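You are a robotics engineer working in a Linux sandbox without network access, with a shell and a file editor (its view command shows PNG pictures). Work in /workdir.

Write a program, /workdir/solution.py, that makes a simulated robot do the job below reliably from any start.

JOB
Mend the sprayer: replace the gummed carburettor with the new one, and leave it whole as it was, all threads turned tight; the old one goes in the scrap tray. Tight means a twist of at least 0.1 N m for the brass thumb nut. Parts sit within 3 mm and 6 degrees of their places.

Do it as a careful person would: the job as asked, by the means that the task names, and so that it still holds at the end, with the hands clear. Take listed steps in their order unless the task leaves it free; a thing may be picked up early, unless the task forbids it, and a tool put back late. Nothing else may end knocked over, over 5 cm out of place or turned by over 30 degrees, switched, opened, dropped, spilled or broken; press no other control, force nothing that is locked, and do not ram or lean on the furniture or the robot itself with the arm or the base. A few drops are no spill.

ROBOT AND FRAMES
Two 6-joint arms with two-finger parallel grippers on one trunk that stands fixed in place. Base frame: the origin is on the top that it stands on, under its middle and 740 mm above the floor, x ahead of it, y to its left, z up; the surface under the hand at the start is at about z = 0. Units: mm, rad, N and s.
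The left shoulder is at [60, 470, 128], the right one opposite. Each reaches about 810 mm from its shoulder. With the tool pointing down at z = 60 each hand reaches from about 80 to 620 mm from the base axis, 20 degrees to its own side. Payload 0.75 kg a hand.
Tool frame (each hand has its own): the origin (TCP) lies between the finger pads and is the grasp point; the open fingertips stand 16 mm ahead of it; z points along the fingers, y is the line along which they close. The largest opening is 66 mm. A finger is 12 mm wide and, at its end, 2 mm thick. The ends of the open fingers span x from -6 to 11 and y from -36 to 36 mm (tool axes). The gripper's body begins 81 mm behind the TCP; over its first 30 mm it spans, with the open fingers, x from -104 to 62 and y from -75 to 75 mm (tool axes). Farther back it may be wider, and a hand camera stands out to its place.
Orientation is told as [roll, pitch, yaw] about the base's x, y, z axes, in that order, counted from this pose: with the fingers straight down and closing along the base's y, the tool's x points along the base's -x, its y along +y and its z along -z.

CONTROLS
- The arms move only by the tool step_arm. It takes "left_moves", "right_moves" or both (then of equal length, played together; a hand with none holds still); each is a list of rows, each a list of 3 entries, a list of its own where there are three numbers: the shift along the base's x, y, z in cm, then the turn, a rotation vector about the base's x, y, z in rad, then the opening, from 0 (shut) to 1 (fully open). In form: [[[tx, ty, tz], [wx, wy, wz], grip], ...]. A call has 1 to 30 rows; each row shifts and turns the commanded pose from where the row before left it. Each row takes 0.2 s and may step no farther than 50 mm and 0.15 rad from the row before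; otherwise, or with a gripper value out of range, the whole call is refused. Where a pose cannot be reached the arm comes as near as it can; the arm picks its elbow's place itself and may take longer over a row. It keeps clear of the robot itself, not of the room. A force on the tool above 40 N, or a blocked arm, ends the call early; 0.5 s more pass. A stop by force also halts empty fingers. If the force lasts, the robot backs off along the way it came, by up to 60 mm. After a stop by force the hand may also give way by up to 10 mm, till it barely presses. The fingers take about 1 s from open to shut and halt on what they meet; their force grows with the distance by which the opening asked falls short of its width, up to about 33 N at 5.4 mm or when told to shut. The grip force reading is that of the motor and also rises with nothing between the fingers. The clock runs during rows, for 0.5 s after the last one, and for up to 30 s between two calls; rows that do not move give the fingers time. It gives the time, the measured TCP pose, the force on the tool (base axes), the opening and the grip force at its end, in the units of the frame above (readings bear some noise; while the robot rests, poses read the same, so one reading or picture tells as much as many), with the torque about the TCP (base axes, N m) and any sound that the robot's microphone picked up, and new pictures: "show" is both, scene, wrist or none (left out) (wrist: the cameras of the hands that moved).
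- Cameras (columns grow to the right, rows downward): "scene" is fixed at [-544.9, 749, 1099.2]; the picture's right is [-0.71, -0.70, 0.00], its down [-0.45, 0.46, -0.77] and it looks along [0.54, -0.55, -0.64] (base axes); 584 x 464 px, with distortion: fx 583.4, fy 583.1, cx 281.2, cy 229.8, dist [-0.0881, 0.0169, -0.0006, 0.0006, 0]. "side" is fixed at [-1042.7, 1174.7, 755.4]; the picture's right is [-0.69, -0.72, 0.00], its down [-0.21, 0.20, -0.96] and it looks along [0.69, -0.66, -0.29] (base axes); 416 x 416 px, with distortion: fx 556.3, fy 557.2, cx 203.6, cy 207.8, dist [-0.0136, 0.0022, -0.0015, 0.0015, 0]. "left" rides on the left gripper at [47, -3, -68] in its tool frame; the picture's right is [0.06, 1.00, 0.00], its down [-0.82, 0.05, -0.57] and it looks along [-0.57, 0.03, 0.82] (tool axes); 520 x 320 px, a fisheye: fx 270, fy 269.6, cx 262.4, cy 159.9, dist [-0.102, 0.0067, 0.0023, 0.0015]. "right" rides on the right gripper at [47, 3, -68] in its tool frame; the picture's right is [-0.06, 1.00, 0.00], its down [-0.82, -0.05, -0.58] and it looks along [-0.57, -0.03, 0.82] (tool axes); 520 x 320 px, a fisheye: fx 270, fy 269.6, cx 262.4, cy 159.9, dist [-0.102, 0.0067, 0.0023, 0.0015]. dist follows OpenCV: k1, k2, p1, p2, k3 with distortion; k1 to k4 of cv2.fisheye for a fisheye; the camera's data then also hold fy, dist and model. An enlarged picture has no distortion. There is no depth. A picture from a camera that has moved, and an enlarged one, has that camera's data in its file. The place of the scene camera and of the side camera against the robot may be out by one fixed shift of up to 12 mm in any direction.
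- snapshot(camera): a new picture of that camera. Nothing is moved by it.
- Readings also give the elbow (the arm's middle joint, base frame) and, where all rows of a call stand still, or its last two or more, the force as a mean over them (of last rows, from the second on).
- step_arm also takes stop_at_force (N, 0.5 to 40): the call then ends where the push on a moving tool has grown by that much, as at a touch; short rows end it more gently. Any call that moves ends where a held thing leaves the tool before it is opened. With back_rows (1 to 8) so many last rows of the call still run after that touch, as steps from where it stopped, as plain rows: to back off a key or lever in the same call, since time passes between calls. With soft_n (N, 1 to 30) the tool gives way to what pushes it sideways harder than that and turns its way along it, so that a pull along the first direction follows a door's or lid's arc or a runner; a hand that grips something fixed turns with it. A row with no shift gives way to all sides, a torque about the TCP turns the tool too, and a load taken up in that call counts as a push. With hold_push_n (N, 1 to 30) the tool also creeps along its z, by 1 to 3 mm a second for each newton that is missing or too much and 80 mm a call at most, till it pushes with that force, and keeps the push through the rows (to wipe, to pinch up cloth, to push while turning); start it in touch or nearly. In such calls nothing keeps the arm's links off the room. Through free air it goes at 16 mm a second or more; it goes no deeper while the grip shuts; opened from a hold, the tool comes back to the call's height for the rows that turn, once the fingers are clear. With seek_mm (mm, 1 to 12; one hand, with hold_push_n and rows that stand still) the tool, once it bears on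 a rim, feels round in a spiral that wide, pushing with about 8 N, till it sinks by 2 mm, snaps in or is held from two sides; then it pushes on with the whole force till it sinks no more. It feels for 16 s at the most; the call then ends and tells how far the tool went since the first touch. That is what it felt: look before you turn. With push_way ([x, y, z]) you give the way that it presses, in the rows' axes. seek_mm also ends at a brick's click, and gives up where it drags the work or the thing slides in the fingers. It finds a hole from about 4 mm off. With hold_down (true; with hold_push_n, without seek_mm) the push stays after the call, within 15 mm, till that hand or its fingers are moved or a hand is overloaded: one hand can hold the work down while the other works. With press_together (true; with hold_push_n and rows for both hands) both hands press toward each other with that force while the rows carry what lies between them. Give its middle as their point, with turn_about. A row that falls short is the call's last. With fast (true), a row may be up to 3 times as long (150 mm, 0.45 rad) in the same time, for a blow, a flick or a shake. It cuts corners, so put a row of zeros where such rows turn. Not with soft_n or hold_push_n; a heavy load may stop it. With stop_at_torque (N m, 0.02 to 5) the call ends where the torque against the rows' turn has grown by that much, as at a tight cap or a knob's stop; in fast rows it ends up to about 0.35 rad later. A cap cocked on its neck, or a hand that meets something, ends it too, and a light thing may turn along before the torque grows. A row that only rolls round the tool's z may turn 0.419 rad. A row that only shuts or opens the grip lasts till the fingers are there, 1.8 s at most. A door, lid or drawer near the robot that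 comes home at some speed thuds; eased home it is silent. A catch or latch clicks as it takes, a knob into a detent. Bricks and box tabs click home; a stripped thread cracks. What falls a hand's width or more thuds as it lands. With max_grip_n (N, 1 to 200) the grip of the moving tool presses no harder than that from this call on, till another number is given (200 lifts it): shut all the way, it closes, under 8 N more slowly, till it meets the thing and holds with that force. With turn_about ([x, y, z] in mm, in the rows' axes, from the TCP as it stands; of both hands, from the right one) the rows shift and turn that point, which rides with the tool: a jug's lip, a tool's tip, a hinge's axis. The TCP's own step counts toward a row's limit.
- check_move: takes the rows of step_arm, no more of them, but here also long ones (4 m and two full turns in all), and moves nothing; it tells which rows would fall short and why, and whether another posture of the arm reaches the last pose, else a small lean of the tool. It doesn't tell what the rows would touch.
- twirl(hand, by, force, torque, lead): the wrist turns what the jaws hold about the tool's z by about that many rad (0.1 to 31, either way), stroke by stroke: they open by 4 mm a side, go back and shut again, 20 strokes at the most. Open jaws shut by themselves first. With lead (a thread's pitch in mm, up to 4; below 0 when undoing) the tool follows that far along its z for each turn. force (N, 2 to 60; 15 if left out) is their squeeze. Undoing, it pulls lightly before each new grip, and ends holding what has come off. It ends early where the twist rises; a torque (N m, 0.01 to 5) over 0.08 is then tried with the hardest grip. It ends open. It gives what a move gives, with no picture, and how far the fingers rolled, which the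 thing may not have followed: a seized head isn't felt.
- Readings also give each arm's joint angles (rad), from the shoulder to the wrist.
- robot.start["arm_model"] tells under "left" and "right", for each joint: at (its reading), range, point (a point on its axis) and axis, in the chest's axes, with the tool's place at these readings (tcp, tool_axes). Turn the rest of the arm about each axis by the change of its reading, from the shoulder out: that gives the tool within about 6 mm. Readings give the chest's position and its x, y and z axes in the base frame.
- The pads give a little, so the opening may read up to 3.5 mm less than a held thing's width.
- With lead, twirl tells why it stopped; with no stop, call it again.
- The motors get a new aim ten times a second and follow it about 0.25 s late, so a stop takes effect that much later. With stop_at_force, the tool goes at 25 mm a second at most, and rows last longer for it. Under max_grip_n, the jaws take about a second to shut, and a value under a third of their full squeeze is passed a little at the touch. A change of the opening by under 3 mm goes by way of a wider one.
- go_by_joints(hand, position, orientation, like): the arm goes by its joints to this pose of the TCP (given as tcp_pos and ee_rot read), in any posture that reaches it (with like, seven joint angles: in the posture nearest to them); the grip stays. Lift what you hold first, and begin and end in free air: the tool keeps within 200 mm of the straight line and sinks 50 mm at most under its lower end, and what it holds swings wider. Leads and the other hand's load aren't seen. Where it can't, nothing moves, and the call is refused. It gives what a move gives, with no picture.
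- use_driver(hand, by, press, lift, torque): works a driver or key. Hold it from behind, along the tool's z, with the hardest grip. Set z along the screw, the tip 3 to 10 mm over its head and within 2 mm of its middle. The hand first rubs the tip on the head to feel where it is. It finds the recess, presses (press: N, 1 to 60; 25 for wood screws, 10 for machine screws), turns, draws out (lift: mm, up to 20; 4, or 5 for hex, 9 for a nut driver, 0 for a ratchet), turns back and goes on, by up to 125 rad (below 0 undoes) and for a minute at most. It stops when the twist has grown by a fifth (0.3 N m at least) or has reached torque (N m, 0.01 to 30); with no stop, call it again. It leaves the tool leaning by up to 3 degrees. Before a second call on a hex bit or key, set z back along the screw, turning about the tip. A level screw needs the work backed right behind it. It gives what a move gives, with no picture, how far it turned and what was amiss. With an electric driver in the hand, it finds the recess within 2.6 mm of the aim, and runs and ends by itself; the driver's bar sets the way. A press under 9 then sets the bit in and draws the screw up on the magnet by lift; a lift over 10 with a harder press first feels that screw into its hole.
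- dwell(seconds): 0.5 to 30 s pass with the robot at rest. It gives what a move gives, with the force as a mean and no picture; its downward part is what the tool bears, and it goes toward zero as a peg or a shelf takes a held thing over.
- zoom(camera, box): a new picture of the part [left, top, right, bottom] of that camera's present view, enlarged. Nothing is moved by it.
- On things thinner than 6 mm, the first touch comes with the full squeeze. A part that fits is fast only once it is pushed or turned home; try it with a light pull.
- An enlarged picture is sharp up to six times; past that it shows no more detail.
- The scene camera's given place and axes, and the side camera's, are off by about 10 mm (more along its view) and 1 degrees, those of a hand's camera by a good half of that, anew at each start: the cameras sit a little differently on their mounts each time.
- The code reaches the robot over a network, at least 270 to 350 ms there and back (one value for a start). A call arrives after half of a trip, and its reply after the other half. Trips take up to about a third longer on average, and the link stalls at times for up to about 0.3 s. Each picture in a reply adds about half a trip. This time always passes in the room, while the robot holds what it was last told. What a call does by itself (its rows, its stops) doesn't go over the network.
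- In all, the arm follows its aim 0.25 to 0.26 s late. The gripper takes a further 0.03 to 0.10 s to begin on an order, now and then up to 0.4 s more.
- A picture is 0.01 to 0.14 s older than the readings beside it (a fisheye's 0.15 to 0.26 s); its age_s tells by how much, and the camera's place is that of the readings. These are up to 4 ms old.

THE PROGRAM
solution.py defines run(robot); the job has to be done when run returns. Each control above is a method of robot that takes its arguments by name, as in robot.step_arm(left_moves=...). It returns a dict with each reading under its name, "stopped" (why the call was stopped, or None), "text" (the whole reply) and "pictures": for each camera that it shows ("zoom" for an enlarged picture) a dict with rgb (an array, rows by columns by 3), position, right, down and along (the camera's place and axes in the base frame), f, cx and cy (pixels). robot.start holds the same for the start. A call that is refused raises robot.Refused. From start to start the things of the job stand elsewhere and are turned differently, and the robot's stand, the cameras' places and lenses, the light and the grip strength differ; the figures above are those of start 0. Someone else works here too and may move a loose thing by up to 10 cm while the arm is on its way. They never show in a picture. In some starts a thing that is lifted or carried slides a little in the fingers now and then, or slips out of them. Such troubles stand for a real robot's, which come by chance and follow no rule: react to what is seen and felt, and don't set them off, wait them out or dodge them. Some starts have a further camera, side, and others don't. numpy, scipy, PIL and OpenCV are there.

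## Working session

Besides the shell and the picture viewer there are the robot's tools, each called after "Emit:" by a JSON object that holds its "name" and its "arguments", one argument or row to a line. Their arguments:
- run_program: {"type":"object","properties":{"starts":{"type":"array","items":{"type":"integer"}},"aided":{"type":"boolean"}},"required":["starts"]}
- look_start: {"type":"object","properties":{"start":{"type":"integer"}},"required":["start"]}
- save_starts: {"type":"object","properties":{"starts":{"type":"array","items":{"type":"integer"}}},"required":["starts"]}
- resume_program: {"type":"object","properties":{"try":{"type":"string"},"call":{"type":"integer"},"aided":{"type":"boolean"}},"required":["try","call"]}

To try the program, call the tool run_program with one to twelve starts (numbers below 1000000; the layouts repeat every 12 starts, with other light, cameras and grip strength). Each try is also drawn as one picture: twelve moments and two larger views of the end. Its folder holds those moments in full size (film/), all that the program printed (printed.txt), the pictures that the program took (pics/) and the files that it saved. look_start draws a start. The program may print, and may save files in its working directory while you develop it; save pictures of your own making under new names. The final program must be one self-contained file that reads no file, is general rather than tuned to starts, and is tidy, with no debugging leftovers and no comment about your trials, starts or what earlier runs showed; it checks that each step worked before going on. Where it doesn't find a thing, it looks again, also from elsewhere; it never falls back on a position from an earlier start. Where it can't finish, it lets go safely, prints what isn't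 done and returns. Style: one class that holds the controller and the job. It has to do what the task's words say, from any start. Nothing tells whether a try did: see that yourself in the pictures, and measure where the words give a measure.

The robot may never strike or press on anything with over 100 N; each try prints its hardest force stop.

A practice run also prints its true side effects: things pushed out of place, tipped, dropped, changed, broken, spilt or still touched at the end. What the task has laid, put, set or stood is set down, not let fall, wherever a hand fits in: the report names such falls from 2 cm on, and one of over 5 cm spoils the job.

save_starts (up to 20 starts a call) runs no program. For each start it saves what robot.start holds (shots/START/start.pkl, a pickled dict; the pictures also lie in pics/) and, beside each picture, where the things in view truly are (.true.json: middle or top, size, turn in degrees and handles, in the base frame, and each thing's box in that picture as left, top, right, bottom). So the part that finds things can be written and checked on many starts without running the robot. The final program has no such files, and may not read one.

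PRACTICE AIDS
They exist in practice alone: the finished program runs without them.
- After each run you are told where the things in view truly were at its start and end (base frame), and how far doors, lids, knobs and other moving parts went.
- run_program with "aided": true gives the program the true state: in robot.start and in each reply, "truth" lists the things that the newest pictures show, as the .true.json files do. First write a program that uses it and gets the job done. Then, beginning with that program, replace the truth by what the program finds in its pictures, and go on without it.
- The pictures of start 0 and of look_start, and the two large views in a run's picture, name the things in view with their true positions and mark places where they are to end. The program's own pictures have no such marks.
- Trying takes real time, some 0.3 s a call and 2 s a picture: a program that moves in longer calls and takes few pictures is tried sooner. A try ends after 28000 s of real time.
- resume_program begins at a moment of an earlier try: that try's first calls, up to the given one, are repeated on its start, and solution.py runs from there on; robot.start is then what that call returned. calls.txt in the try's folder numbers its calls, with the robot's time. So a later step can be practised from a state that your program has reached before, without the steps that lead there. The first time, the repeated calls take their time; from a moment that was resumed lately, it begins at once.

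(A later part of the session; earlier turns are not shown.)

```bash
cd /workdir; sed -n 621,1100p prog.py
```

```text
        fallen=False, undone=0, forms=[UPRIGHT, ON_SIDE], **UPRIGHT)


def flat_form(shape, height, width, tips, pattern):
    """A part of the air filter that lies flat, or leans on something; tips is how high the fingers end."""
    return dict(shape=shape, height=height, pattern=pattern, boxes=[box(-33, 33, -23, 23, 5, height - 5, 5)],
                stances=[level(0, 0, 0, turn) for turn in (0, 0.07, -0.07)]
                + [pose((0, 0, 8), rz(a) @ rx(0.2) @ rz(-a)) for a in angles(4)],
                grasps=grasps(width, tips, angles(2), handy=True)
                + grasps(width, tips + 2.5, angles(2), (0, 0.3, -0.3, 0.55, -0.55), (0, 18, -18)))


def make_shell(name, at, seat, hollow, forms):
    """A part of the air filter; hollow is how high its holes begin."""
    return SimpleNamespace(name=name, kind="shell", at=at, seat=level(0, 0, seat), hollow=hollow,
                           turns=angles(18, np.pi), fallen=False, forms=forms, **forms[0])


def make_cover():
    """The cover can rest upright, on its end with its top toward +x, and upside down."""
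    to_end, to_upright = pose((-38, 0, 10), ry(np.pi / 2)), pose((-10, 0, 38), ry(np.pi / 2))
    pattern = [("part", 17, patch(-38, 38, -28, 28), 14, 1), ("brass", 20, patch(-30, 30, -20, 20), 0, -0.3)]
    upright = flat_form(COVER, 20, 55.4, 4.5, pattern)
    end = dict(shape=moved([prism(rounded(76, 56, 7.5), 0, 20)], to_upright), height=76, stances=[pose()],
               boxes=placed(to_upright, upright["boxes"]), grasps=tipping(55.4, (0, 0, 60), [0], upright, to_upright))
    upturned = dict(upright, shape=tub(20, 2, SLOTS + holes(3.35)),
                    grasps=tipping(55.4, (22, 0, 10), angles(2), end, to_end) + upright["grasps"][2:])
    return make_shell("filter cover", "engine", COVER_Z, 12.5, [upright, end, upturned])


def make_housing():
    pattern = [("part", 16, patch(-38, 38, -28, 28), 14, 0.5), ("brass", 23, patch(-33, 33, -23, 23), 12, 1)]
    return make_shell("filter housing", "engine", HOUSING_Z, 0, [flat_form(HOUSING, 24.5, 55.4, 1, pattern)])


def make_foam():
    pattern = [("brass", 23, patch(-33, 33, -23, 23), 12, 1)]
    return make_shell("filter foam", "housing", FOAM_Z, 0, [flat_form(FOAM, 21, 45.4, 11, pattern)])


EMPTY_HOUSING = flat_form(tub(12, 3.5, holes(3.35) + [circle(7.5)]), 12, 55.4, 1,
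                          [("part", 10, patch(-38, 38, -28, 28), 14, 1)])


def make_carb(name, at, bulb):
    return SimpleNamespace(
        name=name, kind="carb", at=at, seat=level(0, 0, CARB_Z), shape=CARB, turns=angles(36), fallen=False, forms=[],
        height=30, hollow=0, boxes=[box(-24, 24, -14, 19, 5, 25, 5), box(-2, 2, -26, -20, 13, 17, 7)],
        pattern=[("part", 26, patch(-28, 28, -18, 19), 16, 1), (bulb, 18, circle(6.5, (0, -27)), 0, 0.4)],
        grasps=grasps(56.3, 12, (np.pi / 2, -np.pi / 2), (0, 0.2, -0.2, 0.4, -0.4), handy=True)
        + grasps(56.3, 14, (np.pi / 2, -np.pi / 2), (0.6, -0.6)))


def make_tray():
    return SimpleNamespace(
        name="scrap tray", kind="tray", at="lost", turns=angles(24, np.pi), height=24, forms=[],
        pattern=[("red", 20, patch(-70, 70, -60, 60), 16, 1)],
        boxes=[box(x - 2, x + 2, -60, 60, 0, 24) for x in (-68, 68)]
        + [box(-70, 70, y - 2, y + 2, 0, 24) for y in (-58, 58)])


def make_leaflet():
    def strip(colour, x0, x1, z, weight):
        return colour, z, patch(x0, x1, 0.728 * z - 108, 0.728 * z - 84), 0, weight

    face = [strip("other", -210, 210, 25, 1)] + [strip("print", -210, 210, z, 0.7) for z in (80, 160, 230)]
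    ends = [strip("print", x - 16, x + 16, z, -0.25) for z in (20, 120, 220) for x in (-232, 232)]
    edges = [("other", 0, patch(-210, 210, -122, -100), 0, -1.5), ("print", 265, patch(-210, 210, 110, 140), 0, -1)]
    return SimpleNamespace(
        name="leaflet", kind="leaflet", at="lost", turns=angles(72), pattern=face + ends + edges,
        boxes=[box(-210, 210, 0, 0, 0, 328, 12, pose((0, -96, 0), rx(-0.63))), box(-210, 210, 40, 96, 0, 200, 12)])


ROOM = 18.0
HOVER = 100.0
STROKE = 5.6
NUT_GRIP = 30.0
ROUND_NUT = 30.0
TIGHT = 0.16
# How far, along and about its own axes, a thing may be from where it is expected.
FIXED, LEVEL, ASLANT = np.zeros(6), np.array([4, 4, 0, 0, 0, 0.12]), np.array([4, 4, 3, 0.1, 0.1, 0.12])


class Mechanic:
    """Drives both arms through the job.

    The arms' readings are off by millimetres and degrees, so each picture of a known shape also updates a belief
    about those errors and about the engine's place; all poses here are true poses under that belief.
    A thing is at the "engine", "loose" (T in the base frame), in a hand (T in the tool's frame),
    in the "tray", or "lost" (T is where it was last). The foam rides in the "housing" unless that has had a fall.
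    """

    def __init__(self, robot):
        self.robot = robot
        self.now = robot.start
        self.grip = {hand: 1.0 for hand in SIDE}
        self.told = {hand: DOWN for hand in SIDE}
        self.mount, self.tints, self.glimpses = {}, {}, {}
        self.edge = {hand: FOOT for hand in SIDE}
        self.belief = np.zeros(33)
        self.spread = sigmas(*ARM_SPREAD, *ARM_SPREAD, 0, 0, 0)
        self.main = None
        self.hold = {}
        self.slack = SLACK
        self.troubled = self.spilt = False
        self.overview, self.taken, self.mistaken, self.missed = [], [], [], []
        self.nuts = [make_nut(-STUD), make_nut(STUD)]
        self.cover, self.foam, self.housing = make_cover(), make_foam(), make_housing()
        self.old = make_carb("gummed carburettor", "engine", "part")
        self.new = make_carb("new carburettor", "lost", "orange")
        self.tray, self.leaflet = make_tray(), make_leaflet()
        self.parts = [self.old, self.new, self.housing, self.foam, self.cover, *self.nuts]
        self.things = self.parts + [self.tray, self.leaflet]

    # ------------------------------------------------------------ the job

    def jobs(self):
        first, second = self.nuts
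        return [("find the sprayer", self.survey),
                ("take off the first nut", self.park, first),
                ("take off the second nut", self.park, second),
                ("take off the filter cover", self.park, self.cover),
                ("take off the filter housing", self.park, self.housing),
                ("put the gummed carburettor in the scrap tray", self.scrap, self.old),
                ("fit the new carburettor", self.slide_on, self.new),
                ("refit the filter housing", self.slide_on, self.housing),
                ("refit the filter foam", self.refit_foam),
                ("refit the filter cover", self.slide_on, self.cover),
                ("tighten the first nut", self.screw_on, first),
                ("tighten the second nut", self.screw_on, second)]

    def work(self):
        jobs = self.jobs()
        while jobs and self.persist(*jobs[0]):
            jobs.pop(0)
        for hand in SIDE:
            self.persist(f"clear the {hand} hand", self.clear, hand)
        print("Not done: " + "; ".join(job[0] for job in jobs) if jobs else "The sprayer is mended.")

    def persist(self, what, step, *things):
        for _ in range(8):
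            try:
                if self.troubled:
                    self.troubled = False
                    self.recover()
                step(*things)
                return True
            except (RuntimeError, self.robot.Refused) as trouble:
                self.troubled = True
                print(f"Trying to {what}: {trouble}")
        return False

    def recover(self):
        """Opens each hand that has no part firmly in it, and lifts the hands clear."""
        for hand in SIDE:
            part = self.load(hand)
            if part and not self.holds(hand):
                self.lose(part)
            if not self.load(hand):
                self.play(hand, [min(max(self.opening(hand) + 14, 36), JAWS)], max_grip_n=200)
            here = self.tool(hand)
            self.rise(hand, 280 if apart(here, self.engine()) < 50 else 140)

    def clear(self, hand):
        part = self.load(hand)
        if part:
            self.set_down(part, self.free_spot(part))
        self.rest(hand)

    def park(self, part):
        if part.at == "engine":
            self.take_off(part)
        else:
            self.fetch(self.main, part)
        self.set_down(part, self.free_spot(part))

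    def scrap(self, part):
        for _ in range(4):
            if self.tray.at == "lost":
                self.seek(self.tray)
            rooms = {hand: self.tray_spot(hand, part, inv(part.grasps[0].T))[0] for hand in SIDE}
            hand = self.main if rooms[self.main] > 0.6 * ROOM else max(SIDE, key=rooms.get)
            self.fetch(hand, part, "tray")
            if part.at == "tray":
                return
            spot = self.tray_spot(hand, part, part.T)[1]
            self.travel(hand, self.hover(hand, spot @ inv(part.T)))
            if self.stays(self.tray, self.look(hand)):
                self.set_down(part, spot)
                if part.at == "tray":
                    return
        raise RuntimeError("the scrap tray is not where it was")

    def slide_on(self, part):
        """Lowers a part with two holes over the studs till it rests on its seat."""
        hand = self.main
        self.fetch(hand, part, "engine")
        if part.at == "engine":
            return
        self.travel(hand, self.engine(250) @ inv(part.T))
        entry = STUD_TIP - part.hollow
        for shift in ((0, 0), (0, 0), (0, 1.5), (0, -1.5), (1.5, 0), (-1.5, 0)):
            self.check_hold(part)
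            self.line_up(hand, self.engine(entry) @ pose((*shift, 0)) @ inv(part.T), 0.6)
            if self.lower(part, entry - 12, touch=False) < 6:
                self.lower(part, part.seat[2, 3], 10)
                self.check_hold(part)
                if self.height(part) < part.seat[2, 3] + 4:
                    break
            self.play(hand, steps((0, 0, STUD_TIP + 24 - self.height(part)), pace=5))
        else:
            self.set_down(part, self.free_spot(part))
            raise RuntimeError(f"the {part.name} does not go over the studs")
        self.release(part, "engine")
        self.rise(hand, 250)
        if not self.inspect(hand):
            part.at = "lost"
            raise RuntimeError(f"the {part.name} is not seen on its seat")

    def refit_foam(self):
        if self.foam.at != "housing":
            self.slide_on(self.foam)

    def screw_on(self, nut):
        hand = self.main
        self.fetch(hand, nut, "engine")
        if nut.at == hand:
            self.start_thread(nut)
        for _ in range(3):
            self.run_down(nut)
            if self.tighten(nut):
                break
        else:
            raise RuntimeError("the nut does not get tight")
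        self.rise(hand, 260)
        if not self.confirms(lambda: self.inspect(hand) and self.sits(nut)):
            raise RuntimeError("the nut is not down on the cover")

    # ------------------------------------------------------------ nuts

    def wound(self, T, way):
        """The tool's pose over the part at T with the wrist wound back for a stroke in (1) or out (-1)."""
        hand = self.main
        out = T[:2, 3] - shoulder(hand)[:2]
        return downward(*T[:3, 3], np.arctan2(out[1], out[0]) + way * STROKE / 2)

    def over_nut(self, nut, way, risen=0.0):
        return self.wound(raised(self.engine() @ nut.seat, 21 + risen), way) @ pose((-1, 0, 0))

    def roll(self, hand, angle, pace=0.41):
        n = int(abs(angle) / pace) + 1
        return [(np.zeros(3), self.told[hand][:, 2] * angle / n)] * n

    def wind_back(self, nut, way):
        """Lets go of the nut and winds the wrist back for the next stroke, centred and with the tips over the cover."""
        hand = self.main
        here, stud = self.tool(hand), self.engine() @ nut.seat
        if apart(here, stud) > 3.5:
            self.play(hand, [ROUND_NUT])
            self.aim(hand, downward(*stud[:2, 3], here[2, 3], heading(here)), 1.2, 4)
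        sag = max(NUT_Z + TIPS + 5 - self.tool(hand)[2, 3], 0)
        angle = -way * STROKE / 2 - SIDE[hand] * joints(hand, self.reading(hand))[5]
        self.play(hand, [ROUND_NUT] + steps(sag * UP) + self.roll(hand, angle))

    def comes_off(self):
        """Pulls lightly on the held nut; where it stays, the hand goes back."""
        hand = self.main
        z = self.tool(hand)[2, 3]
        for pull in (10, 4):
            self.play(hand, steps((0, 0, pull), pace=4))
        if self.tool(hand)[2, 3] > z + 4.5:
            return True
        self.play(hand, steps((0, 0, -14), pace=4))
        return False

    def pinch(self, nut, force=200):
        """Grasps a nut on its stud; where the fingers meet the bare stud, the nut counts as lost."""
        try:
            self.grasp(self.main, nut.grasps[0], force)
        except RuntimeError:
            if abs(self.opening(self.main) - 5) < 2.5:
                nut.at, nut.T = "lost", self.engine() @ nut.seat
            raise

    def unscrew(self, nut):
        """Undoes the nut stroke by stroke; once it may be free, each further stroke waits for a pull."""
        hand = self.main
        for again in range(12):
            self.pinch(nut)
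            if again or nut.undone <= 5:
                nut.undone += 1
                self.play(hand, self.roll(hand, -STROKE))
            if nut.undone > 5 and self.comes_off():
                return
            self.wind_back(nut, -1)
            if nut.undone == 4:
                self.aim(hand, self.over_nut(nut, -1, 3.5), 0.8)
        raise RuntimeError("the nut does not come off")

    def start_thread(self, nut):
        hand = self.main
        stud = self.engine() @ nut.seat
        self.travel(hand, self.wound(raised(stud, 66), 1))
        for _ in range(3):
            self.check_hold(nut)
            if not self.ready(nut):
                raise RuntimeError("the nut has shifted in the fingers")
            self.inspect(hand)
            stud = self.engine() @ nut.seat
            self.line_up(hand, self.wound(raised(stud, STUD_TIP - NUT_Z), 1) @ pose(-nut.T[:3, 3]), 0.5)
            self.lower(nut, NUT_Z + THREAD, 6)
            self.play(hand, self.roll(hand, STROKE))
            if not self.comes_off():
                nut.at = "engine"
                return
            self.rise(hand, 260)
            self.play(hand, self.roll(hand, -STROKE))
        self.set_down(nut, self.free_spot(nut))
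        raise RuntimeError("the nut does not take the thread")

    def run_down(self, nut):
        """Turns the nut in till the twist grows, at half the pace where it may seat."""
        hand = self.main
        if apart(self.tool(hand), self.engine() @ nut.seat) > 5 or self.tool(hand)[2, 3] > NUT_Z + 35:
            self.reach_for(nut, lambda: self.over_nut(nut, 1, 2))
        for stroke in range(8):
            self.wind_back(nut, 1)
            if stroke in (1, 4):
                self.aim(hand, self.over_nut(nut, 1, 2.5), 0.8, 2)
            self.pinch(nut, NUT_GRIP)
            if self.play(hand, self.roll(hand, STROKE, 0.41 if 0 < stroke < 4 else 0.2), stop_at_torque=0.12):
                return

    def tighten(self, nut):
        """Turns the seated nut on in small steps; tells whether the twist gets TIGHT above the wrist's friction."""
        hand = self.main

        def step():
            self.play(hand, self.roll(hand, 0.06))
            return self.now[hand + "_ft_torque"][2]

        self.wind_back(nut, 1)
        self.aim(hand, self.over_nut(nut, 1, 2), 0.8, 2)
        idle = np.mean([step() for _ in range(5)][1:])
        self.pinch(nut, NUT_GRIP)
        firm = 0
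        for _ in range(16):
            firm += step() - idle > TIGHT
            if firm == 3:
                break
        self.play(hand, [ROUND_NUT + 6])
        return firm == 3

    # ------------------------------------------------------------ taking and putting

    def load(self, hand):
        return next((part for part in self.parts if part.at == hand), None)

    def holds(self, hand, within=5):
        return abs(self.opening(hand) - self.hold[hand].width) < within and self.now[hand + "_grip_force"] > 5

    def ready(self, part):
        """Whether the part is held so that it can be fitted."""
        grasp = self.hold[part.at]
        straight = np.linalg.norm(part.T[:2, 3] - [1, 0]) < 2.5 and -part.T[2, 2] > np.cos(0.1)
        return self.serves(part, grasp) and not grasp.then and (straight or part.kind != "nut")

    def height(self, part):
        return (self.tool(part.at) @ part.T)[2, 3]

    def stack(self):
        """The parts that are on the studs under the nuts, from the lowest up."""
        return [part for part in self.parts if part.at == "engine" and part.kind != "nut"]

    def top(self):
        return max([CARB_Z] + [part.seat[2, 3] + part.height for part in self.stack()])

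    def in_tray(self, T, margin=0):
        return (abs(carry(inv(self.tray.T), T[:3, 3])[:2]) + margin < (66, 56)).all()

    def lying(self, part, T):
        """The part's level pose on what is under T: the engine's top, the tray's floor or the bench."""
        on_top = T[2, 3] > HOVER and (abs(carry(inv(self.engine()), T[:3, 3])[:2]) < (42, 32)).all()
        floor = self.top() if on_top else TRAY_FLOOR * (self.tray.at == "loose" and self.in_tray(T))
        return level(*T[:2, 3], floor, yaw_of(T) if len(part.turns) > 1 else 0)

    def lose(self, part):
        part.at, part.T, part.fallen = "lost", self.lying(part, self.tool(part.at) @ part.T), True

    def fetch(self, hand, part, end=None):
        """Gets the part into that hand, ready to be fitted, unless it turns up at its end.

        Where it lies awkwardly, either hand first moves it to a better place or tips it over.
        """
        enough = 0.5 * ROOM
        for _ in range(28):
            if part.at == end or (part.at == hand and self.ready(part)):
                return
            if part is self.housing and self.spilt:
                self.park(self.foam)
                self.spilt = False
            elif part.at == "lost":
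                self.seek(part)
            elif part.at in SIDE:
                tipped = part.grasps[0].then or self.hold[part.at].then
                self.set_down(part, self.free_spot(part, part.at if tipped else hand))
                enough = 0
            elif part.at == "engine":
                self.take_off(part)
            else:
                takers = SIDE if part.grasps[0].then else [hand]
                ways = [(*self.best_grasp(h, part, part.T, serving=True), h) for h in takers]
                if max(way[0] for way in ways) < enough:
                    ways += [(*self.best_grasp(h, part, part.T), h) for h in (hand, OTHER[hand])]
                room, grasp, taker = max(ways, key=lambda way: way[0])
                if room < 0 and self.make_room(part, room):
                    continue
                try:
                    self.pick_up(part, room, grasp, taker)
                except RuntimeError:
                    self.missed.append((taker, grasp))
                    raise
        raise RuntimeError(f"the {part.name} cannot be got hold of")

    def make_room(self, part, room):
        """Parks a neighbour that crowds the part and is easier to get at; tells whether there was one."""
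        for other in self.parts:
            if other is not part and other.at == "loose" and apart(other.T, part.T) < 90:
                if max(self.best_grasp(hand, other, other.T)[0] for hand in SIDE) > max(room + 6, -8):
                    self.park(other)
                    return True
        return False

    def grasp(self, hand, grasp, force=200):
        self.hold[hand] = grasp
        self.play(hand, [0], max_grip_n=force)
        if not self.holds(hand, 3):
            raise RuntimeError(f"the fingers close to {self.opening(hand):.0f} mm instead of {grasp.width:.0f}")

    def release(self, part, at):
        hand = part.at
        part.at, part.T = at, self.lying(part, self.tool(hand) @ part.T)
        self.play(hand, [self.hold[hand].jaws])

    def check_hold(self, part):
        """Measures how the part lies midway between the fingers: it can slide along them and turn about their line."""
        hand = part.at
        if not self.holds(hand):
            raise RuntimeError(f"the {part.name} has left the fingers")
        view = self.look(hand, load=False)
        part.T[1, 3] = 0
        A = np.array([untwist(inv(part.T) @ twist(e) @ part.T) for e in np.eye(6) * 1e-4]).T / 1e-4
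        spread = A @ sigmas(2.5, 0.3, 2.5, 0.015, 0.05, 0.02) @ A.T
        shape, rated = part.shape, []
        for sunk in (0,) if part.kind == "nut" else (0, 5, 10, 15):
            expected = inv(self.eye(hand)) @ part.T @ pose((0, 0, -sunk))
            found = best_fit(view, [expected] + slide(view, expected, shape, 24), shape, expected, spread)
            rated.append((worth(found) - 0.004 * sunk, found))
        best = max(rated, key=lambda r: r[0])[1]
        if best.score > 0.45:
            part.T = self.eye(hand) @ best.T

    def reach_for(self, part, goal):
        """Brings the open fingers round a part on the engine; goal() is the tool's pose by the newest belief."""
        hand = self.main
        self.grip[hand] = part.grasps[0].jaws / JAWS
        self.travel(hand, raised(goal(), 262 - goal()[2, 3]))
        if not self.confirms(lambda: self.inspect(hand)):
            raise RuntimeError("the engine's top does not look as expected")
        self.close_in(hand, part, goal())

    def close_in(self, hand, part, goal, up=UP):
        self.go(hand, raised(goal, part.height + 8, up))
        self.aim(hand, raised(goal, part.height, up), 0.8, 4)
        self.right_up(hand, goal, 8)
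        left = between(goal, self.tool(hand))[0] @ up
        for short in (4, 0, 0, 0):
            self.play(hand, steps((short - left) * up, pace=3), stop_at_force=12)
            before, left = left, between(goal, self.tool(hand))[0] @ up
            if left < 1.5 or (not short and 0.5 * before < left < 4):
```

```bash
cd /workdir; sed -n 1101,1480p prog.py
```

```text
                return
        raise RuntimeError(f"the fingers are held up over the {part.name}")

    def take_off(self, part):
        hand = self.main
        if part.kind == "nut":
            self.reach_for(part, lambda: self.over_nut(part, -1))
            self.unscrew(part)
            part.at, part.T = hand, pose((0, 0, 18), DOWN)
        else:
            grasp = min(part.grasps[:2], key=lambda g: abs(joints(hand, self.engine(NUT_Z) @ g.T)[5]))
            self.reach_for(part, lambda: self.engine() @ part.seat @ grasp.T)
            self.grasp(hand, grasp)
            part.at, part.T = hand, inv(self.tool(hand)) @ self.engine() @ part.seat
        self.lift(part)

    def lift(self, part):
        """Lifts a part that has just been grasped, slowly till it is clear of the studs or of its neighbours."""
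        hand = part.at
        part.fallen = bool(self.hold[hand].then)
        if self.height(part) > HOVER:
            self.play(hand, steps((0, 0, STUD_TIP + 12 - self.height(part)), pace=5))
            self.rise(hand, 246 + part.T[2, 3])
        else:
            self.rise(hand, self.tool(hand)[2, 3] + 24, 8)
            self.rise(hand, HOVER)
        self.check_hold(part)

    def pick_up(self, part, room, grasp, hand):
        """Takes a loose part; where it lies otherwise than thought, it only notes that."""
        if room < -8:
            part.at = "lost"
            self.mistaken.append(part.T)
            raise RuntimeError(f"there is no room for a hand at the {part.name}")
        self.grip[hand] = grasp.jaws / JAWS
        self.travel(hand, self.hover(hand, part.T @ grasp.T))
        before, shape = part.T, part.shape
        if not self.recognise(part, self.look(hand), before):
            return self.mistaken.append(before)
        if part.shape is not shape or apart(part.T, before) > 15 or abs(wrap(yaw_of(part.T) - yaw_of(before))) > 0.3:
            return
        self.go(hand, raised(part.T @ grasp.T, part.height + 14))
        if not self.measure(part, self.look(hand)):
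            return self.rise(hand, part.T[2, 3] + HOVER + 30)
        self.close_in(hand, part, part.T @ grasp.T, part.T[:3, 2])
        self.grasp(hand, grasp)
        self.mistaken, self.missed = [], []
        part.at, part.T = hand, inv(self.tool(hand)) @ part.T
        if grasp.then:
            vars(part).update(grasp.then[0])
            part.T = part.T @ grasp.then[1]
        self.lift(part)

    def set_down(self, part, spot):
        hand = part.at
        self.travel(hand, self.hover(hand, spot @ inv(part.T)))
        self.check_hold(part)
        self.go(hand, raised(spot, 42) @ inv(part.T))
        self.aim(hand, raised(spot, 36) @ inv(part.T), 2.5, 6)
        self.right_up(hand, spot @ inv(part.T), 10)
        if self.lower(part, spot[2, 3] + max(TIPS - part.T[2, 3], 0)) > 6:
            self.check_hold(part)
        unseen_slide = 14 if part.kind == "nut" else 7.5
        if min(self.height(part), self.tool(hand)[2, 3] - TIPS) > spot[2, 3] + unseen_slide:
            self.taken.append(spot)
            if part is self.old:
                self.tray.at = "lost"
            raise RuntimeError(f"something is in the way under the {part.name}")
        self.release(part, "loose")
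        self.rise(hand, HOVER + 20)
        if part is self.old:
            self.note_scrapped(hand)

    def note_scrapped(self, hand):
        """Looks whether the old carburettor lies in the tray."""
        if self.in_tray(self.old.T, 14) and not self.stays(self.tray, self.look(hand)):
            self.seek(self.tray)
        if self.in_tray(self.old.T, 14):
            self.old.at = "tray"

    def lower(self, part, z, force=7, touch=True):
        """Lowers a held part to the height z, and on till it bears; tells how far above z it has stopped."""
        hand = part.at
        for _ in range(4):
            before = self.height(part)
            if touch and before > z + 12:
                self.play(hand, steps((0, 0, z + 7 - before), pace=4), stop_at_force=12)
            if not touch or self.height(part) < z + 12:
                self.play(hand, steps((0, 0, z - self.height(part) - 14 * touch), pace=1.3), stop_at_force=force)
            if self.height(part) < z + 2 or self.height(part) > before - 1:
                break
        return self.height(part) - z

    # ------------------------------------------------------------ choosing grasps, spots and ways

    def others(self, but):
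        """The other things whose places are known, each with its pose."""
        return [(thing, self.engine() @ thing.seat if thing.at == "engine" else thing.T)
                for thing in self.things if thing.at in ("engine", "loose", "tray") and thing is not but]

    def obstacles(self, but=None, floor=0.0):
        """Boxes round all that is known to stand higher than the floor."""
        if self.main is None:
            return ROBOT
        boxes = ROBOT + placed(self.engine(), ENGINE)
        boxes += [b for thing, T in self.others(but) for b in placed(T, thing.boxes)]
        return [b for b in boxes if skin(b, 2)[:, 2].max() > floor + 1]

    def reaches(self, hand, T, slack=0.0):
        q = joints(hand, T)
        q = q - joint_error(q, self.errors(hand))
        return bool((q > LEAST + slack).all() and (q < MOST - slack).all())

    def eased(self, hand, T):
        """T, leant about the TCP as far as it takes to keep the upper arm off a wall at the bench's end."""
        x, y = unit(T[:2, 3] - shoulder(hand)[:2])
        leant = T
        for _ in range(40):
            if overhang(joints(hand, leant)) < self.edge[hand]:
                break
            leant = pose(T[:3, 3], twist((0, 0, 0, -0.02 * y, 0.02 * x, 0))[:3, :3] @ leant[:3, :3])
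        return leant

    def ceiling(self, hand, T, z):
        """T raised to the height z, or as near to it as the arm gets with ease."""
        while z > T[2, 3] and not self.reaches(hand, self.eased(hand, raised(T, z - T[2, 3])), self.slack):
            z -= 6
        return self.eased(hand, raised(T, max(z - T[2, 3], 0)))

    def hover(self, hand, T):
        return self.ceiling(hand, T, T[2, 3] + HOVER)

    def rooms(self, hand, poses, boxes, opening, load=()):
        """At each pose of the tool, the least gap between the boxes and the arm with the boxes that it carries."""
        held = np.concatenate([np.zeros((0, 3))] + [skin(b) for b in load])
        balls = [arm_balls(hand, T, opening, joints(hand, T)) for T in poses]
        P = np.concatenate([np.r_[centres, carry(T, held)] for T, (centres, _) in zip(poses, balls)])
        gaps = np.minimum(distance(boxes, P), self.edge[hand] + 15 + SIDE[hand] * P[:, 1])
        return (gaps.reshape(len(poses), -1) - np.r_[balls[0][1], np.zeros(len(held))]).min(1)

    def shaft(self, hand, T, boxes, opening, load=()):
        """The room on the way straight down to T."""
        poses = [T] + [self.eased(hand, raised(T, dz)) for dz in (25, 50, 80)]
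        if overhang(joints(hand, T)) > self.edge[hand] + 5 or not all(self.reaches(hand, T) for T in poses):
            return -999.0
        return self.rooms(hand, poses, boxes, opening, load).min()

    def serves(self, part, grasp):
        """Whether the part can be fitted the right way round with that grasp."""
        any_way = part.kind == "nut" or part is self.old or bool(grasp.then)
        return grasp.handy and (any_way or self.reaches(self.main, self.engine(250) @ grasp.T))

    def best_grasp(self, hand, part, T, serving=False):
        """The room that the best grasp of the part at T leaves, and that grasp; one that has failed counts less."""
        boxes, here = self.obstacles(part, T[2, 3]), joints(hand, self.reading(hand))[5]
        rated = [(-np.inf, -999.0, None)]
        for grasp in part.grasps:
            if not serving or self.serves(part, grasp):
                room = min(self.shaft(hand, T @ grasp.T, boxes, grasp.jaws), ROOM)
                room -= 5 * sum(h == hand and g is grasp for h, g in self.missed)
                bother = 16 * np.arccos(-grasp.T[2, 2]) + 0.3 * abs(joints(hand, T @ grasp.T)[5] - here)
                bother += 0.1 * abs(grasp.T[0, 3]) + 3 * max(6 - room, 0)
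                rated.append((room - bother, room, grasp))
        return max(rated, key=lambda r: r[0])[1:]

    def tray_spot(self, hand, part, held):
        """The room at the best place in the tray for a part held like that, and that place."""
        boxes = self.obstacles(part)
        rated = []
        for x, y in ((0, 0), (14, 0), (-14, 0), (0, 8), (0, -8)):
            for turn in angles(12):
                spot = self.tray.T @ level(x, y, TRAY_FLOOR, turn)
                tool = spot @ inv(held)
                room = min(self.shaft(hand, tool, boxes, JAWS, placed(held, part.boxes)), ROOM)
                bother = 0.2 * np.hypot(x, y) + 0.5 * abs(joints(hand, tool)[5] - joints(hand, self.reading(hand))[5])
                rated.append((room - bother, room, spot))
        return max(rated, key=lambda r: r[0])[1:]

    def free_spot(self, part, taker=None):
        """A bare piece of the bench with room to put the held part down, and for the taker to pick it up."""
        hand = part.at
        boxes, held = self.obstacles(), placed(part.T, part.boxes)
        xy = ground(self.engine()[:2, 3], 435, 5)
        other = plan(self.overview, "other", xy, 0)
        size = 2 * int(max(np.linalg.norm(skin(b)[:, :2], axis=1).max() for b in part.boxes) / 5) + 5
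        bare, foreign, around = (cv2.blur(np.float32(cells), (n, n), borderType=cv2.BORDER_CONSTANT)[::3, ::3].ravel()
                                 for cells, n in ((other < 0, size), (other > 0.5, size), (other > 0.5, size + 16)))
        xy = xy[::3, ::3].reshape(-1, 2)
        cost = 0.6 * np.linalg.norm(xy - self.engine()[:2, 3], axis=1) + 400 * (1 - bare) + 1500 * around
        cost += 1e4 * ((bare < 0.5) | (foreign > 0.06) | (xy[:, 0] < 2.5 * size - 40))
        for h in {hand, taker or hand}:
            reach = np.linalg.norm(xy - shoulder(h)[:2], axis=1)
            cost += abs(reach - np.clip(reach, 260, 400)) + 1e4 * ((reach > 580) | (reach < 180))
        near = [(thing.T, 115 if thing is self.tray else 70)
                for thing in self.things[:-1] if thing.at in ("loose", "lost")]
        for T, least in near + [(T, 70) for T in self.taken]:
            gap = np.linalg.norm(xy - T[:2, 3], axis=1) - least
            cost += np.maximum(50 - gap, 0) * 2 + 1e4 * (gap < 0)
        here = joints(hand, self.reading(hand))[5]
        best = (0.0, None)
        for tried, i in enumerate(np.argsort(cost)[:(cost < 1e4).sum()]):
            if tried >= 120 and best[0] > 0.5 * ROOM:
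                break
            spots = [level(*xy[i], 0, turn) for turn in angles(12)]
            for spot in sorted(spots, key=lambda S: abs(joints(hand, S @ inv(part.T))[5] - here)):
                room = self.shaft(hand, spot @ inv(part.T), boxes, self.hold[hand].jaws, held)
                if taker and room > best[0]:
                    room = min(room, self.best_grasp(taker, part, spot, serving=True)[0])
                if room > best[0]:
                    best = (room, spot)
                if room >= (ROOM if taker else 2.5 * ROOM):
                    return spot
        if best[1] is None:
            raise RuntimeError(f"there is no free place for the {part.name}")
        return best[1]

    def way(self, hand, start, goal, cruise, turn, bow):
        """Tool poses that go up to the cruising height, across in an arc that bows sideways, and down to the goal."""
        leans = [rotvec(rz(-heading(T)) @ T[:3, :3] @ DOWN) for T in (start, goal)]
        d = goal[:3, 3] - start[:3, 3]
        aside = bow * unit(np.array([-d[1], d[0], 0]))
        poses = [start]
        for s in np.linspace(0, 1, int(max((np.linalg.norm(d) + 2 * abs(bow)) / 27, abs(turn) / 0.135)) + 2):
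            lean = Rotation.from_rotvec(leans[0] * (1 - s) + leans[1] * s).as_matrix()
            T = pose(start[:3, 3] + s * d + np.sin(np.pi * s) * aside, rz(heading(start) + s * turn) @ lean @ DOWN)
            low = raised(T, min(start[2, 3], goal[2, 3], 110) - T[2, 3])
            poses.append(self.ceiling(hand, low, max(T[2, 3], cruise)))
        return poses + [goal]

    def route(self, hand, start, goal):
        """The lowest way from start to goal that leaves room for the hand and its load, or None."""
        part = self.load(hand)
        boxes, held = self.obstacles(), placed(part.T, part.boxes) if part else ()
        opening = max(self.opening(hand), self.grip[hand] * JAWS)
        first, last = self.rooms(hand, [start, goal], boxes, opening, held)
        if last < -15:
            return None
        a, b = joints(hand, start), joints(hand, goal)
        turn = SIDE[hand] * (b[0] - a[0] - b[5] + a[5])
        turn += wrap(heading(goal) - heading(start) - turn)
        best = (-999.0, None)
        for bow, cruise in product((0, 60, -60, 130, -130), (0, 150, 210, 280, 330)):
            poses = self.way(hand, start, goal, cruise, turn, bow)
            rooms = self.rooms(hand, poses, boxes, opening, held)
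            if rooms.min() > min(first, last, 5) - 3 and all(self.reaches(hand, T) for T in poses[2:-1]):
                needs = [min(1.3 * ROOM, first + 0.2 * apart(T, start), last + 0.2 * apart(T, goal)) for T in poses]
                best = max(best, ((rooms - needs).min(), poses), key=lambda r: r[0])
                if best[0] > -3:
                    break
        return best[1]

    def drawn_in(self, hand, T):
        """T, moved up and along the arm to where the wrist can turn freely."""
        xy = shoulder(hand)[:2] + 380 * unit(T[:2, 3] - shoulder(hand)[:2])
        return self.ceiling(hand, pose((*xy, HOVER), T[:3, :3]), 300)

    def travel(self, hand, goal):
        """Takes the hand to the goal, with the other hand out of the way."""
        if apart(self.tool(OTHER[hand]), self.home(OTHER[hand])) > 40:
            self.rest(OTHER[hand])
        self.follow(hand, goal)

    def follow(self, hand, goal):
        """Goes to the goal directly, or else with the arm drawn in between."""
        start = self.tool(hand)
        for stops in ([start, goal], [start, self.drawn_in(hand, start), self.drawn_in(hand, goal), goal]):
            legs = [self.route(hand, A, B) for A, B in zip(stops, stops[1:])]
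            if all(legs):
                break
        else:
            raise RuntimeError("there is no free way for the hand")
        read = [self.as_read(hand, T) for leg in legs for T in leg]
        self.play(hand, [step for A, B in zip(read, read[1:]) if np.linalg.norm(A - B) > 1e-3
                         for step in steps(*between(A, B), pace=32)])

    @staticmethod
    def home(hand):
        return downward(300, -410 * SIDE[hand], 325)

    def rest(self, hand):
        self.follow(hand, self.home(hand))

    # ------------------------------------------------------------ moving

    def play(self, hand, moves, **options):
        """Plays shifts and turns, or, for a plain number, sets the jaws; tells whether an asked-for stop ended it."""
        for i in range(0, len(moves), 30):
            rows, told = [], self.told[hand]
            for move in moves[i:i + 30]:
                if np.isscalar(move):
                    self.grip[hand], move = move / JAWS, np.zeros((2, 3))
                rows.append([(move[0] / 10).tolist(), move[1].tolist(), float(self.grip[hand])])
                told = Rotation.from_rotvec(move[1]).as_matrix() @ told
            self.now = self.robot.step_arm(**{hand + "_moves": rows}, **options)
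            stopped = self.now["stopped"]
            if "out of reach" in self.now["text"]:
                stopped, self.slack = "the arm cannot follow", self.slack + SLACK / 2
            felt = bool(stopped) and "stop_at_force" in options and "changed by" in stopped
            self.told[hand] = told if felt or not stopped else self.reading(hand)[:3, :3]
            if felt or (stopped and "stop_at_torque" in options and "torque" in stopped):
                return True
            if stopped and "upper arm" in stopped:
                self.edge[hand] = overhang(joints(hand, self.tool(hand))) - 15
            if stopped:
                raise RuntimeError(stopped)
        return False

    def gap(self, hand, T):
        return between(self.reading(hand), self.as_read(hand, self.eased(hand, T)))

    def go(self, hand, T):
        self.play(hand, steps(*self.gap(hand, T), pace=18))

    def rise(self, hand, z, pace=25):
        here = self.tool(hand)
        lift, turn = between(here, self.ceiling(hand, here, z))
        if lift[2] > 3:
            self.play(hand, steps(lift, turn, pace))

    def right_up(self, hand, T, height):
        """Takes out, on the way down to that height over T, any lean that the tool needs higher up."""
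        if np.linalg.norm(between(self.tool(hand), T)[1]) > 0.06:
            self.play(hand, steps(*self.gap(hand, raised(T, height)), pace=3), stop_at_force=12)

    def aim(self, hand, T, within, height=3):
        """Brings the tool to T from above, so that the joints' friction is the same as on the way down that follows."""
        for k in range(8):
            d, w = self.gap(hand, T)
            near = np.linalg.norm(d[:2]) < within + 0.05 * k and abs(d[2]) < height
            if k and near and np.linalg.norm(w) < 0.015 * (1 + within):
                return
            gain = 1.0 if k < 2 else 0.8
            self.play(hand, steps(gain * d + 10 * UP, gain * w, 12) + steps(-10 * UP, pace=2.5))

    def line_up(self, hand, T, within):
        """Brings the tool just over T, where its load meets a stud, in two stages so that it does not dip that far."""
        self.go(hand, raised(T, 20))
        self.aim(hand, raised(T, 8), within, 4)

    # ------------------------------------------------------------ where the hands are

    def reading(self, hand):
        e = self.now[hand + "_ee_rot"]
        return pose(self.now[hand + "_tcp_pos"], rz(e[2]) @ ry(e[1]) @ rx(e[0]) @ DOWN)

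    def opening(self, hand):
        return self.now[hand + "_opening"]

    def errors(self, hand, belief=None):
        belief = self.belief if belief is None else belief
        return belief[:15] if hand == "left" else belief[15:30]

    def tool(self, hand):
        q = joints(hand, self.reading(hand))
        return forward(hand, q + joint_error(q, self.errors(hand)))

    def as_read(self, hand, T):
        true = q = joints(hand, T)
        for _ in range(3):
            q = true - joint_error(q, self.errors(hand))
        return forward(hand, q)

    def eye(self, hand, belief=None):
        return twist(self.errors(hand, belief)[9:]) @ self.mount[hand]

    def camera(self, view, belief=None):
        q = view.joints + joint_error(view.joints, self.errors(view.hand, belief))
        return forward(view.hand, q) @ self.eye(view.hand, belief)

    def engine(self, z=0.0, belief=None):
        x, y, yaw = (self.belief if belief is None else belief)[30:]
        return level(x, y, z, yaw)

    # ------------------------------------------------------------ seeing

    def find_mount(self, hand, picture):
        """Finds where the hand's camera sits from how it sees the fingers; tells how well they match."""
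        view = make_view(picture)
        given = inv(self.reading(hand)) @ view.pose
        shape = finger_shape(self.opening(hand))
```

```bash
cd /workdir; sed -n 1481,1789p prog.py
```

```text
        P, D = shape[0].lines[::2, :3], shape[0].lines[::2, 3:]
        _, n = edge_pixels(view, inv(given), P, D)
        s = np.arange(-15, 15.1, 1.5)
        shifts = np.stack(np.meshgrid(s, s, s), -1).reshape(-1, 3)
        grey = cv2.GaussianBlur(view.tone[..., 2], (0, 0), 1.3)
        uv = project(view, carry(inv(given), P - shifts[:, None]))
        score = np.tanh(abs(sample(grey, uv + 2.5 * n) - sample(grey, uv - 2.5 * n)) * 1.5).mean(1)
        fits = []
        for _ in range(4):
            shift = shifts[score.argmax()]
            score[np.linalg.norm(shifts - shift, axis=1) < 3] = 0
            T = inv(pose(shift) @ given)
            fits.append(fit(view, T, shape, T, sigmas(5, 5, 5, 0.02, 0.02, 0.02)))
        best = max(fits, key=lambda f: f.score)
        self.mount[hand] = inv(best.T)
        return best.score

    def paint(self, camera, view):
        """Gives the view its colours; the bench has the commonest tint between the two arms' feet."""
        uv, seen = lookup(view, ground((120, 0), 400, 8)[:, 32:68], 0)
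        tints = sample(view.tone, uv)[seen]
        counts = np.histogram2d(tints[:, 0], tints[:, 1], 120, [[-1.2, 1.2]] * 2)[0]
        self.tints[camera] = self.tints.get(camera, 0) + cv2.GaussianBlur(counts, (0, 0), 1.5)
        view.colours = colours(view, np.array(divmod(self.tints[camera].argmax(), 120)) * 0.02 - 1.19)
        return view

    def look(self, hand, load=True):
        """A new picture of that hand's camera, blind where the fingers and their load are."""
        view = make_view(self.robot.snapshot(camera=hand)["pictures"][hand])
        view.hand, view.joints = hand, joints(hand, self.reading(hand))
        view.pose = self.camera(view)
        view.blind = finger_mask(view, self.eye(hand), self.opening(hand))
        rows, columns = np.indices(view.blind.shape)
        view.blind |= np.hypot(columns - view.c[0], rows - view.c[1]) > 0.93 * view.f[0]
        part = self.load(hand)
        if part and load:
            view.blind |= covered(view, placed(self.tool(hand) @ part.T, part.boxes))
        return self.paint(hand, view)

    def unmasked(self, views, but=None, floor=0.0):
        """The views by the newest belief, blind where they show a known thing other than that one."""
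        views = [SimpleNamespace(**{**vars(view), "pose": self.camera(view)}) for view in views]
        for view in views:
            view.blind = view.blind | covered(view, self.obstacles(but, floor))
        return views

    def vacant(self, thing, T):
        """Whether T is neither the place of the thing's twin nor one where it was looked for in vain."""
        twins = [place for other, place in self.others(thing) if other.kind == thing.kind]
        return all(apart(T, place) > 16 for place in self.mistaken + twins if abs(place[2, 3] - T[2, 3]) < 10)

    def sightings(self, thing, views, near, radius, least, floor=0.0):
        """Poses, best first, at which the colours of a loose thing score that much at least."""
        cell = 8 if thing is self.leaflet else 4 if thing is self.tray else 2.5
        views = self.unmasked(views, thing, floor)
        pattern = thing.pattern[:1] if floor > HOVER else thing.pattern
        for T, score in search(views, pattern, near[:2, 3], radius, cell, thing.turns, floor):
            if score > least and self.vacant(thing, T):
                flipped = thing.kind == "shell" and abs(wrap(yaw_of(T) - yaw_of(near))) > np.pi / 2
                yield T @ level(0, 0, 0, np.pi * flipped)

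    def find(self, thing, views, near, radius, least=0.3):
        T = next(self.sightings(thing, views, near, radius, least), None)
        thing.at, thing.T = ("lost", near) if T is None else ("loose", T)
        return T is not None

    def stays(self, tray, view):
        """Whether as much of the tray as the view shows is where it was; if not, it counts as lost."""
        views, xy = self.unmasked([view], tray), tray.T[:2, 3]
        there = search(views, tray.pattern, xy, 13, 4, yaw_of(tray.T) + np.array([-0.13, 0, 0.13]))[0][1]
        if there < max(0.8 * search(views, tray.pattern, xy, 130, 4, tray.turns)[0][1], 0.08):
            tray.at = "lost"
        return tray.at == "loose"

    def locate(self, view, shape, where, play):
        """Finds shape near where(belief), learns the arm's errors from it and returns its pose, or None.

        Along and about the axes in which the thing has play, it tells nothing about the arm.
        """
        def expected(belief):
            return inv(self.camera(view, belief)) @ where(belief)

        T0 = expected(self.belief)
        J = np.array([untwist(inv(T0) @ expected(self.belief + e)) for e in np.eye(33) * 1e-5]).T / 1e-5
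        spread = J @ self.spread @ J.T + sigmas(0.4, 0.4, 0.6, 0.006, 0.006, 0.006)
        prior = spread + sigmas(*play)
        depth = np.linalg.norm(T0[:3, 3])
        reach = np.clip(2.5 * np.sqrt(prior[0, 0] + prior[1, 1]) * view.f[0] / depth, 8, 40)
        turn, near = np.sqrt(prior[5, 5]), np.sqrt(prior[2, 2]) / depth
        turns = np.linspace(-2, 2, 2 * min(int(turn / 0.04), 4) + 1) * turn if turn > 0.04 else [0]
        scales = 1 + np.array([-1, 0, 1]) * near if near > 0.03 else [1]
        starts = [T0] + slide(view, T0, shape, int(reach), turns, scales)[:3]
        best = best_fit(view, starts, shape, T0, prior)
        if best.score < 0.55:
            return None
        spread = spread + sigmas(*25 * play)
        weight = np.linalg.inv(spread + np.linalg.inv(best.information + np.eye(6) * 1e-6))
        self.belief = self.belief + self.spread @ J.T @ np.linalg.solve(spread, untwist(inv(T0) @ best.T))
        self.spread = self.spread - self.spread @ J.T @ weight @ J @ self.spread
        return self.camera(view) @ best.T

    def measure(self, part, view):
        """Finds the exact place of a loose part; one that has fallen may lie aslant."""
        aslant = (part.fallen or part.T[2, 3] > HOVER) and part.kind != "nut"
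        T = self.locate(view, part.shape, lambda _: part.T, ASLANT if aslant else LEVEL)
        if T is not None:
            part.T = T if aslant else self.lying(part, T)
        return T is not None

    def size_up(self, part, view):
        """Notes which way up a part rests, from the form whose outline fits best; tells whether it fits well."""
        small = part.kind == "nut"
        reach, play = (14, (4, 4, 1.5, 0.015, 0.015, 0.2)) if small else (24, ASLANT)
        fits = [(settle(view, part.T @ stance, form["shape"], reach, play), form)
                for form in part.forms for stance in form["stances"]]
        found, form = max(fits, key=lambda f: worth(f[0]))
        T = view.pose @ found.T
        if found.score < 0.7 or not self.vacant(part, T):
            return False
        vars(part).update(UPTURNED if form is UPRIGHT and shows_bore(view, found.T) else form)
        part.T = self.lying(part, T) if small else T
        return True

    def turned_to_fit(self, part, view, places):
        """The poses at which the part's outline fits well at those places, whatever turn its colours suggest."""
        for T in places:
            best = max((settle(view, T @ level(0, 0, 0, turn), part.shape, 30, ASLANT) for turn in part.turns),
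                       key=worth)
            if best.score > 0.7:
                yield self.lying(part, view.pose @ best.T)

    def recognise(self, part, view, near):
        """Whether a loose part shows near that place, by its colours and then by its outline."""
        floor = near[2, 3]
        unsure = part.kind == "nut" or (part.fallen and part.kind == "shell")
        guesses = [near] if floor + part.height > 60 else []
        radius = 45 if floor > HOVER else 130
        places = [self.lying(part, T) for T in self.sightings(part, [view], near, radius, 0.2, floor)]
        for T in chain(guesses, places, self.turned_to_fit(part, view, places)):
            part.T = T
            if (not unsure or self.size_up(part, view)) and self.measure(part, view):
                part.at = "loose"
                return True
        part.at, part.T = "lost", near
        return False

    def inspect(self, hand, view=None):
        """Checks that the engine's top holds the parts that it should, and notes again where it is."""
        top = self.top()
        seen = self.stack()[-1:] + [nut for nut in self.nuts if nut.at == "engine"]
        shape = [solid for part in seen for solid in moved(part.shape, part.seat)] or FLANGE
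        if seen and seen[0] is self.foam:
            shape = moved(HOUSING, self.housing.seat)
        studs = [prism(hole, top, STUD_TIP - 1.2, "top side", step=1.2) for hole in holes(2.5)]
        shape = moved(shape + studs, level(0, 0, -top))
        self.spread[30:, 30:] += sigmas(0.3, 0.3, 0.003)
        return self.locate(view or self.look(hand), shape, lambda belief: self.engine(top, belief), FIXED) is not None

    def sits(self, part, within=2):
        """Whether the part is seen that close over its seat."""
        view = self.look(self.main)
        seat = inv(view.pose) @ self.engine() @ part.seat
        spread = sigmas(0.7, 0.7, within, 0.01, 0.01, 0.01)
        best = best_fit(view, [seat @ level(0, 0, z) for z in np.arange(0, within, 3)], part.shape, seat, spread)
        return best.score > 0.5 and abs((inv(seat) @ best.T)[2, 3]) < within

    def confirms(self, check):
        """Whether check() holds, seen from here or else with the wrist rolled aside."""
        if check():
            return True
        hand = self.main
        turn = np.copysign(1.0, -SIDE[hand] * joints(hand, self.reading(hand))[5])
        self.play(hand, self.roll(hand, turn))
        seen = check()
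        self.play(hand, self.roll(hand, -turn))
        return seen

    def look_around(self, hand, place):
        """Six pictures in a circle, from over a place."""
        views = []
        out = place[:2, 3] - shoulder(hand)[:2]
        turns = np.linspace(-2.6, 2.6, 6) * (1 if joints(hand, self.reading(hand))[5] * SIDE[hand] > 0 else -1)
        self.travel(hand, downward(*place[:3, 3], np.arctan2(out[1], out[0]) + turns[0]))
        views.append(self.look(hand))
        for turn in np.diff(turns):
            self.play(hand, self.roll(hand, -turn))
            views.append(self.look(hand))
        return views

    def lookout(self, hand, T, short=0.0):
        """A pose high over T, or as near to that as the hand gets, between the arms' feet and clear of the post."""
        out = np.array([max(T[0, 3], 90), np.clip(T[1, 3], -445, 445)]) - shoulder(hand)[:2]
        xy = shoulder(hand)[:2] + unit(out) * np.clip(np.linalg.norm(out) - short, 310, 435)
        return downward(*xy, 315, np.arctan2(out[1], out[0]))

    def find_engine(self, hand, guess):
        self.travel(hand, self.lookout(hand, guess, 50))
        view = self.look(hand)
        for T, score in search([view], ENGINE_TOP, guess[:2, 3], 130, 2.5, angles(24, np.pi)):
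            if self.main is None:
                self.belief[30:] = *T[:2, 3], yaw_of(T)
                self.spread[30:, 30:] = sigmas(25, 25, 0.15)
            if score > 0.35 and self.inspect(hand, view):
                self.glimpses[hand] = view
                return True
        return False

    def guesses(self):
        """Places where the engine may stand: by the fixed cameras, then by the hands' own."""
        middle = np.array([200.0, 0.0])
        views = [self.paint(camera, make_view(picture))
                 for camera, picture in self.robot.start["pictures"].items() if camera not in SIDE]
        found = [search([view], ENGINE_FAR, middle, 400, 6, angles(24))[0] for view in views]
        yield from (T for T, _ in sorted(found, key=lambda f: -f[1]))
        for hand in SIDE:
            for view in self.look_around(hand, self.lookout(hand, level(*middle, 0))):
                T, score = search([view], ENGINE_TOP, middle, 300, 2.5, angles(24, np.pi))[0]
                if score > 0.35:
                    yield T

    def survey(self):
        """Finds the engine with both hands' cameras, then looks round the bench from above it."""
        if self.main is None:
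            for hand in SIDE:
                self.find_mount(hand, self.robot.start["pictures"][hand])
            for guess in self.guesses():
                if self.find_engine("left" if guess[1, 3] < 0 else "right", guess):
                    break
            else:
                raise RuntimeError("the engine is not found")
            self.main = "left" if self.engine()[1, 3] > 0 else "right"
        if not self.find_engine(self.main, self.engine()):
            raise RuntimeError("the engine is not seen again")
        views = self.look_around(self.main, self.lookout(self.main, self.engine()))
        for view in views:
            self.inspect(self.main, view)
        for view in views:
            view.pose = self.camera(view)
        self.belief[32] = yaw_of(search(views, COWL, self.engine()[:2, 3], 6, 3, self.belief[32] + angles(2))[0][0])
        views += self.glimpses.values()
        for thing in (self.leaflet, self.tray, self.new):
            self.find(thing, views, self.engine(), 450)
        self.overview = self.unmasked(views)
        for hand in SIDE:
            self.find_edge(hand)
        for thing in (self.tray, self.new):
            if thing.at == "lost":
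                self.seek(thing)

    def find_edge(self, hand):
        """Notes how far the bench goes on beyond that arm's foot."""
        ys = np.arange(FOOT, 665, 6)
        xy = np.stack(np.meshgrid(np.arange(170, 330, 8.0), -SIDE[hand] * ys), -1)
        bare = plan(self.overview, "other", xy, 0).mean(1) < -0.3
        self.edge[hand] = ys[max(np.cumprod(bare).sum() - 7, 0)]

    def on_engine(self, part):
        """Looks whether a part that was lost near the engine has come down on it: on its seat, or loose on top."""
        if apart(part.T, self.engine()) > 110 or any(other.seat[2, 3] >= part.seat[2, 3] for other in self.stack()):
            return False
        hand, last = self.main, part.T
        self.grip[hand] = 1.0
        self.travel(hand, self.wound(self.engine(270), 0))
        part.at = "engine"
        if self.inspect(hand) and self.sits(part, THREAD + 2 if part.kind == "nut" else 2):
            return True
        part.at = "lost"
        if not self.confirms(lambda: self.on_top(part, self.look(hand))):
            part.at, part.T = "lost", last
        return part.at != "lost"

    def on_top(self, part, view):
        if part.kind == "nut":
            return self.recognise(part, view, self.engine(self.top()))
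        heights = np.arange(STUD_TIP - part.hollow, part.seat[2, 3], -6)
        best = max((settle(view, self.engine(z) @ pose(R=rx(tilt)), part.shape, 40, 2 * ASLANT)
                    for z in heights for tilt in np.linspace(-0.4, 0.4, 5)), key=worth)
        part.at, part.T = "loose", view.pose @ best.T
        return best.score > 0.7

    def part_with_foam(self):
        """A fall can throw the foam out of the housing, so from then on each is handled on its own, foam first."""
        self.foam.at, self.foam.T, self.foam.fallen = "lost", self.housing.T, True
        self.housing.forms, self.spilt = [EMPTY_HOUSING], True

    def seek(self, thing):
        """Looks for a lost thing: on the engine, round its last place, then all over the bench.

        Where that fails, the next search begins afresh at the first place that was ruled out.
        """
        vars(thing).update(*thing.forms[:1])
        if thing is not self.tray and self.on_engine(thing):
            return
        if thing is self.housing and thing.fallen and self.foam.at == "housing":
            return self.part_with_foam()
        nearer = min(SIDE, key=lambda h: np.linalg.norm(thing.T[:2, 3] - shoulder(h)[:2]))
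        rounds = []
        for hand, place, radius in ((nearer, thing.T, 200), (self.main, self.engine(), 450),
                                    (OTHER[self.main], self.engine(), 450)):
            rounds.append(self.look_around(hand, self.lookout(hand, place)))
            if self.find(thing, rounds[-1], thing.T, radius):
                return
        if thing.kind != "nut" or not any(self.find(thing, views, thing.T, 450, 0.25) for views in rounds):
            thing.T, self.mistaken = (self.mistaken or [thing.T])[0], []
            raise RuntimeError(f"the {thing.name} is not found")


def run(robot):
    Mechanic(robot).work()
```

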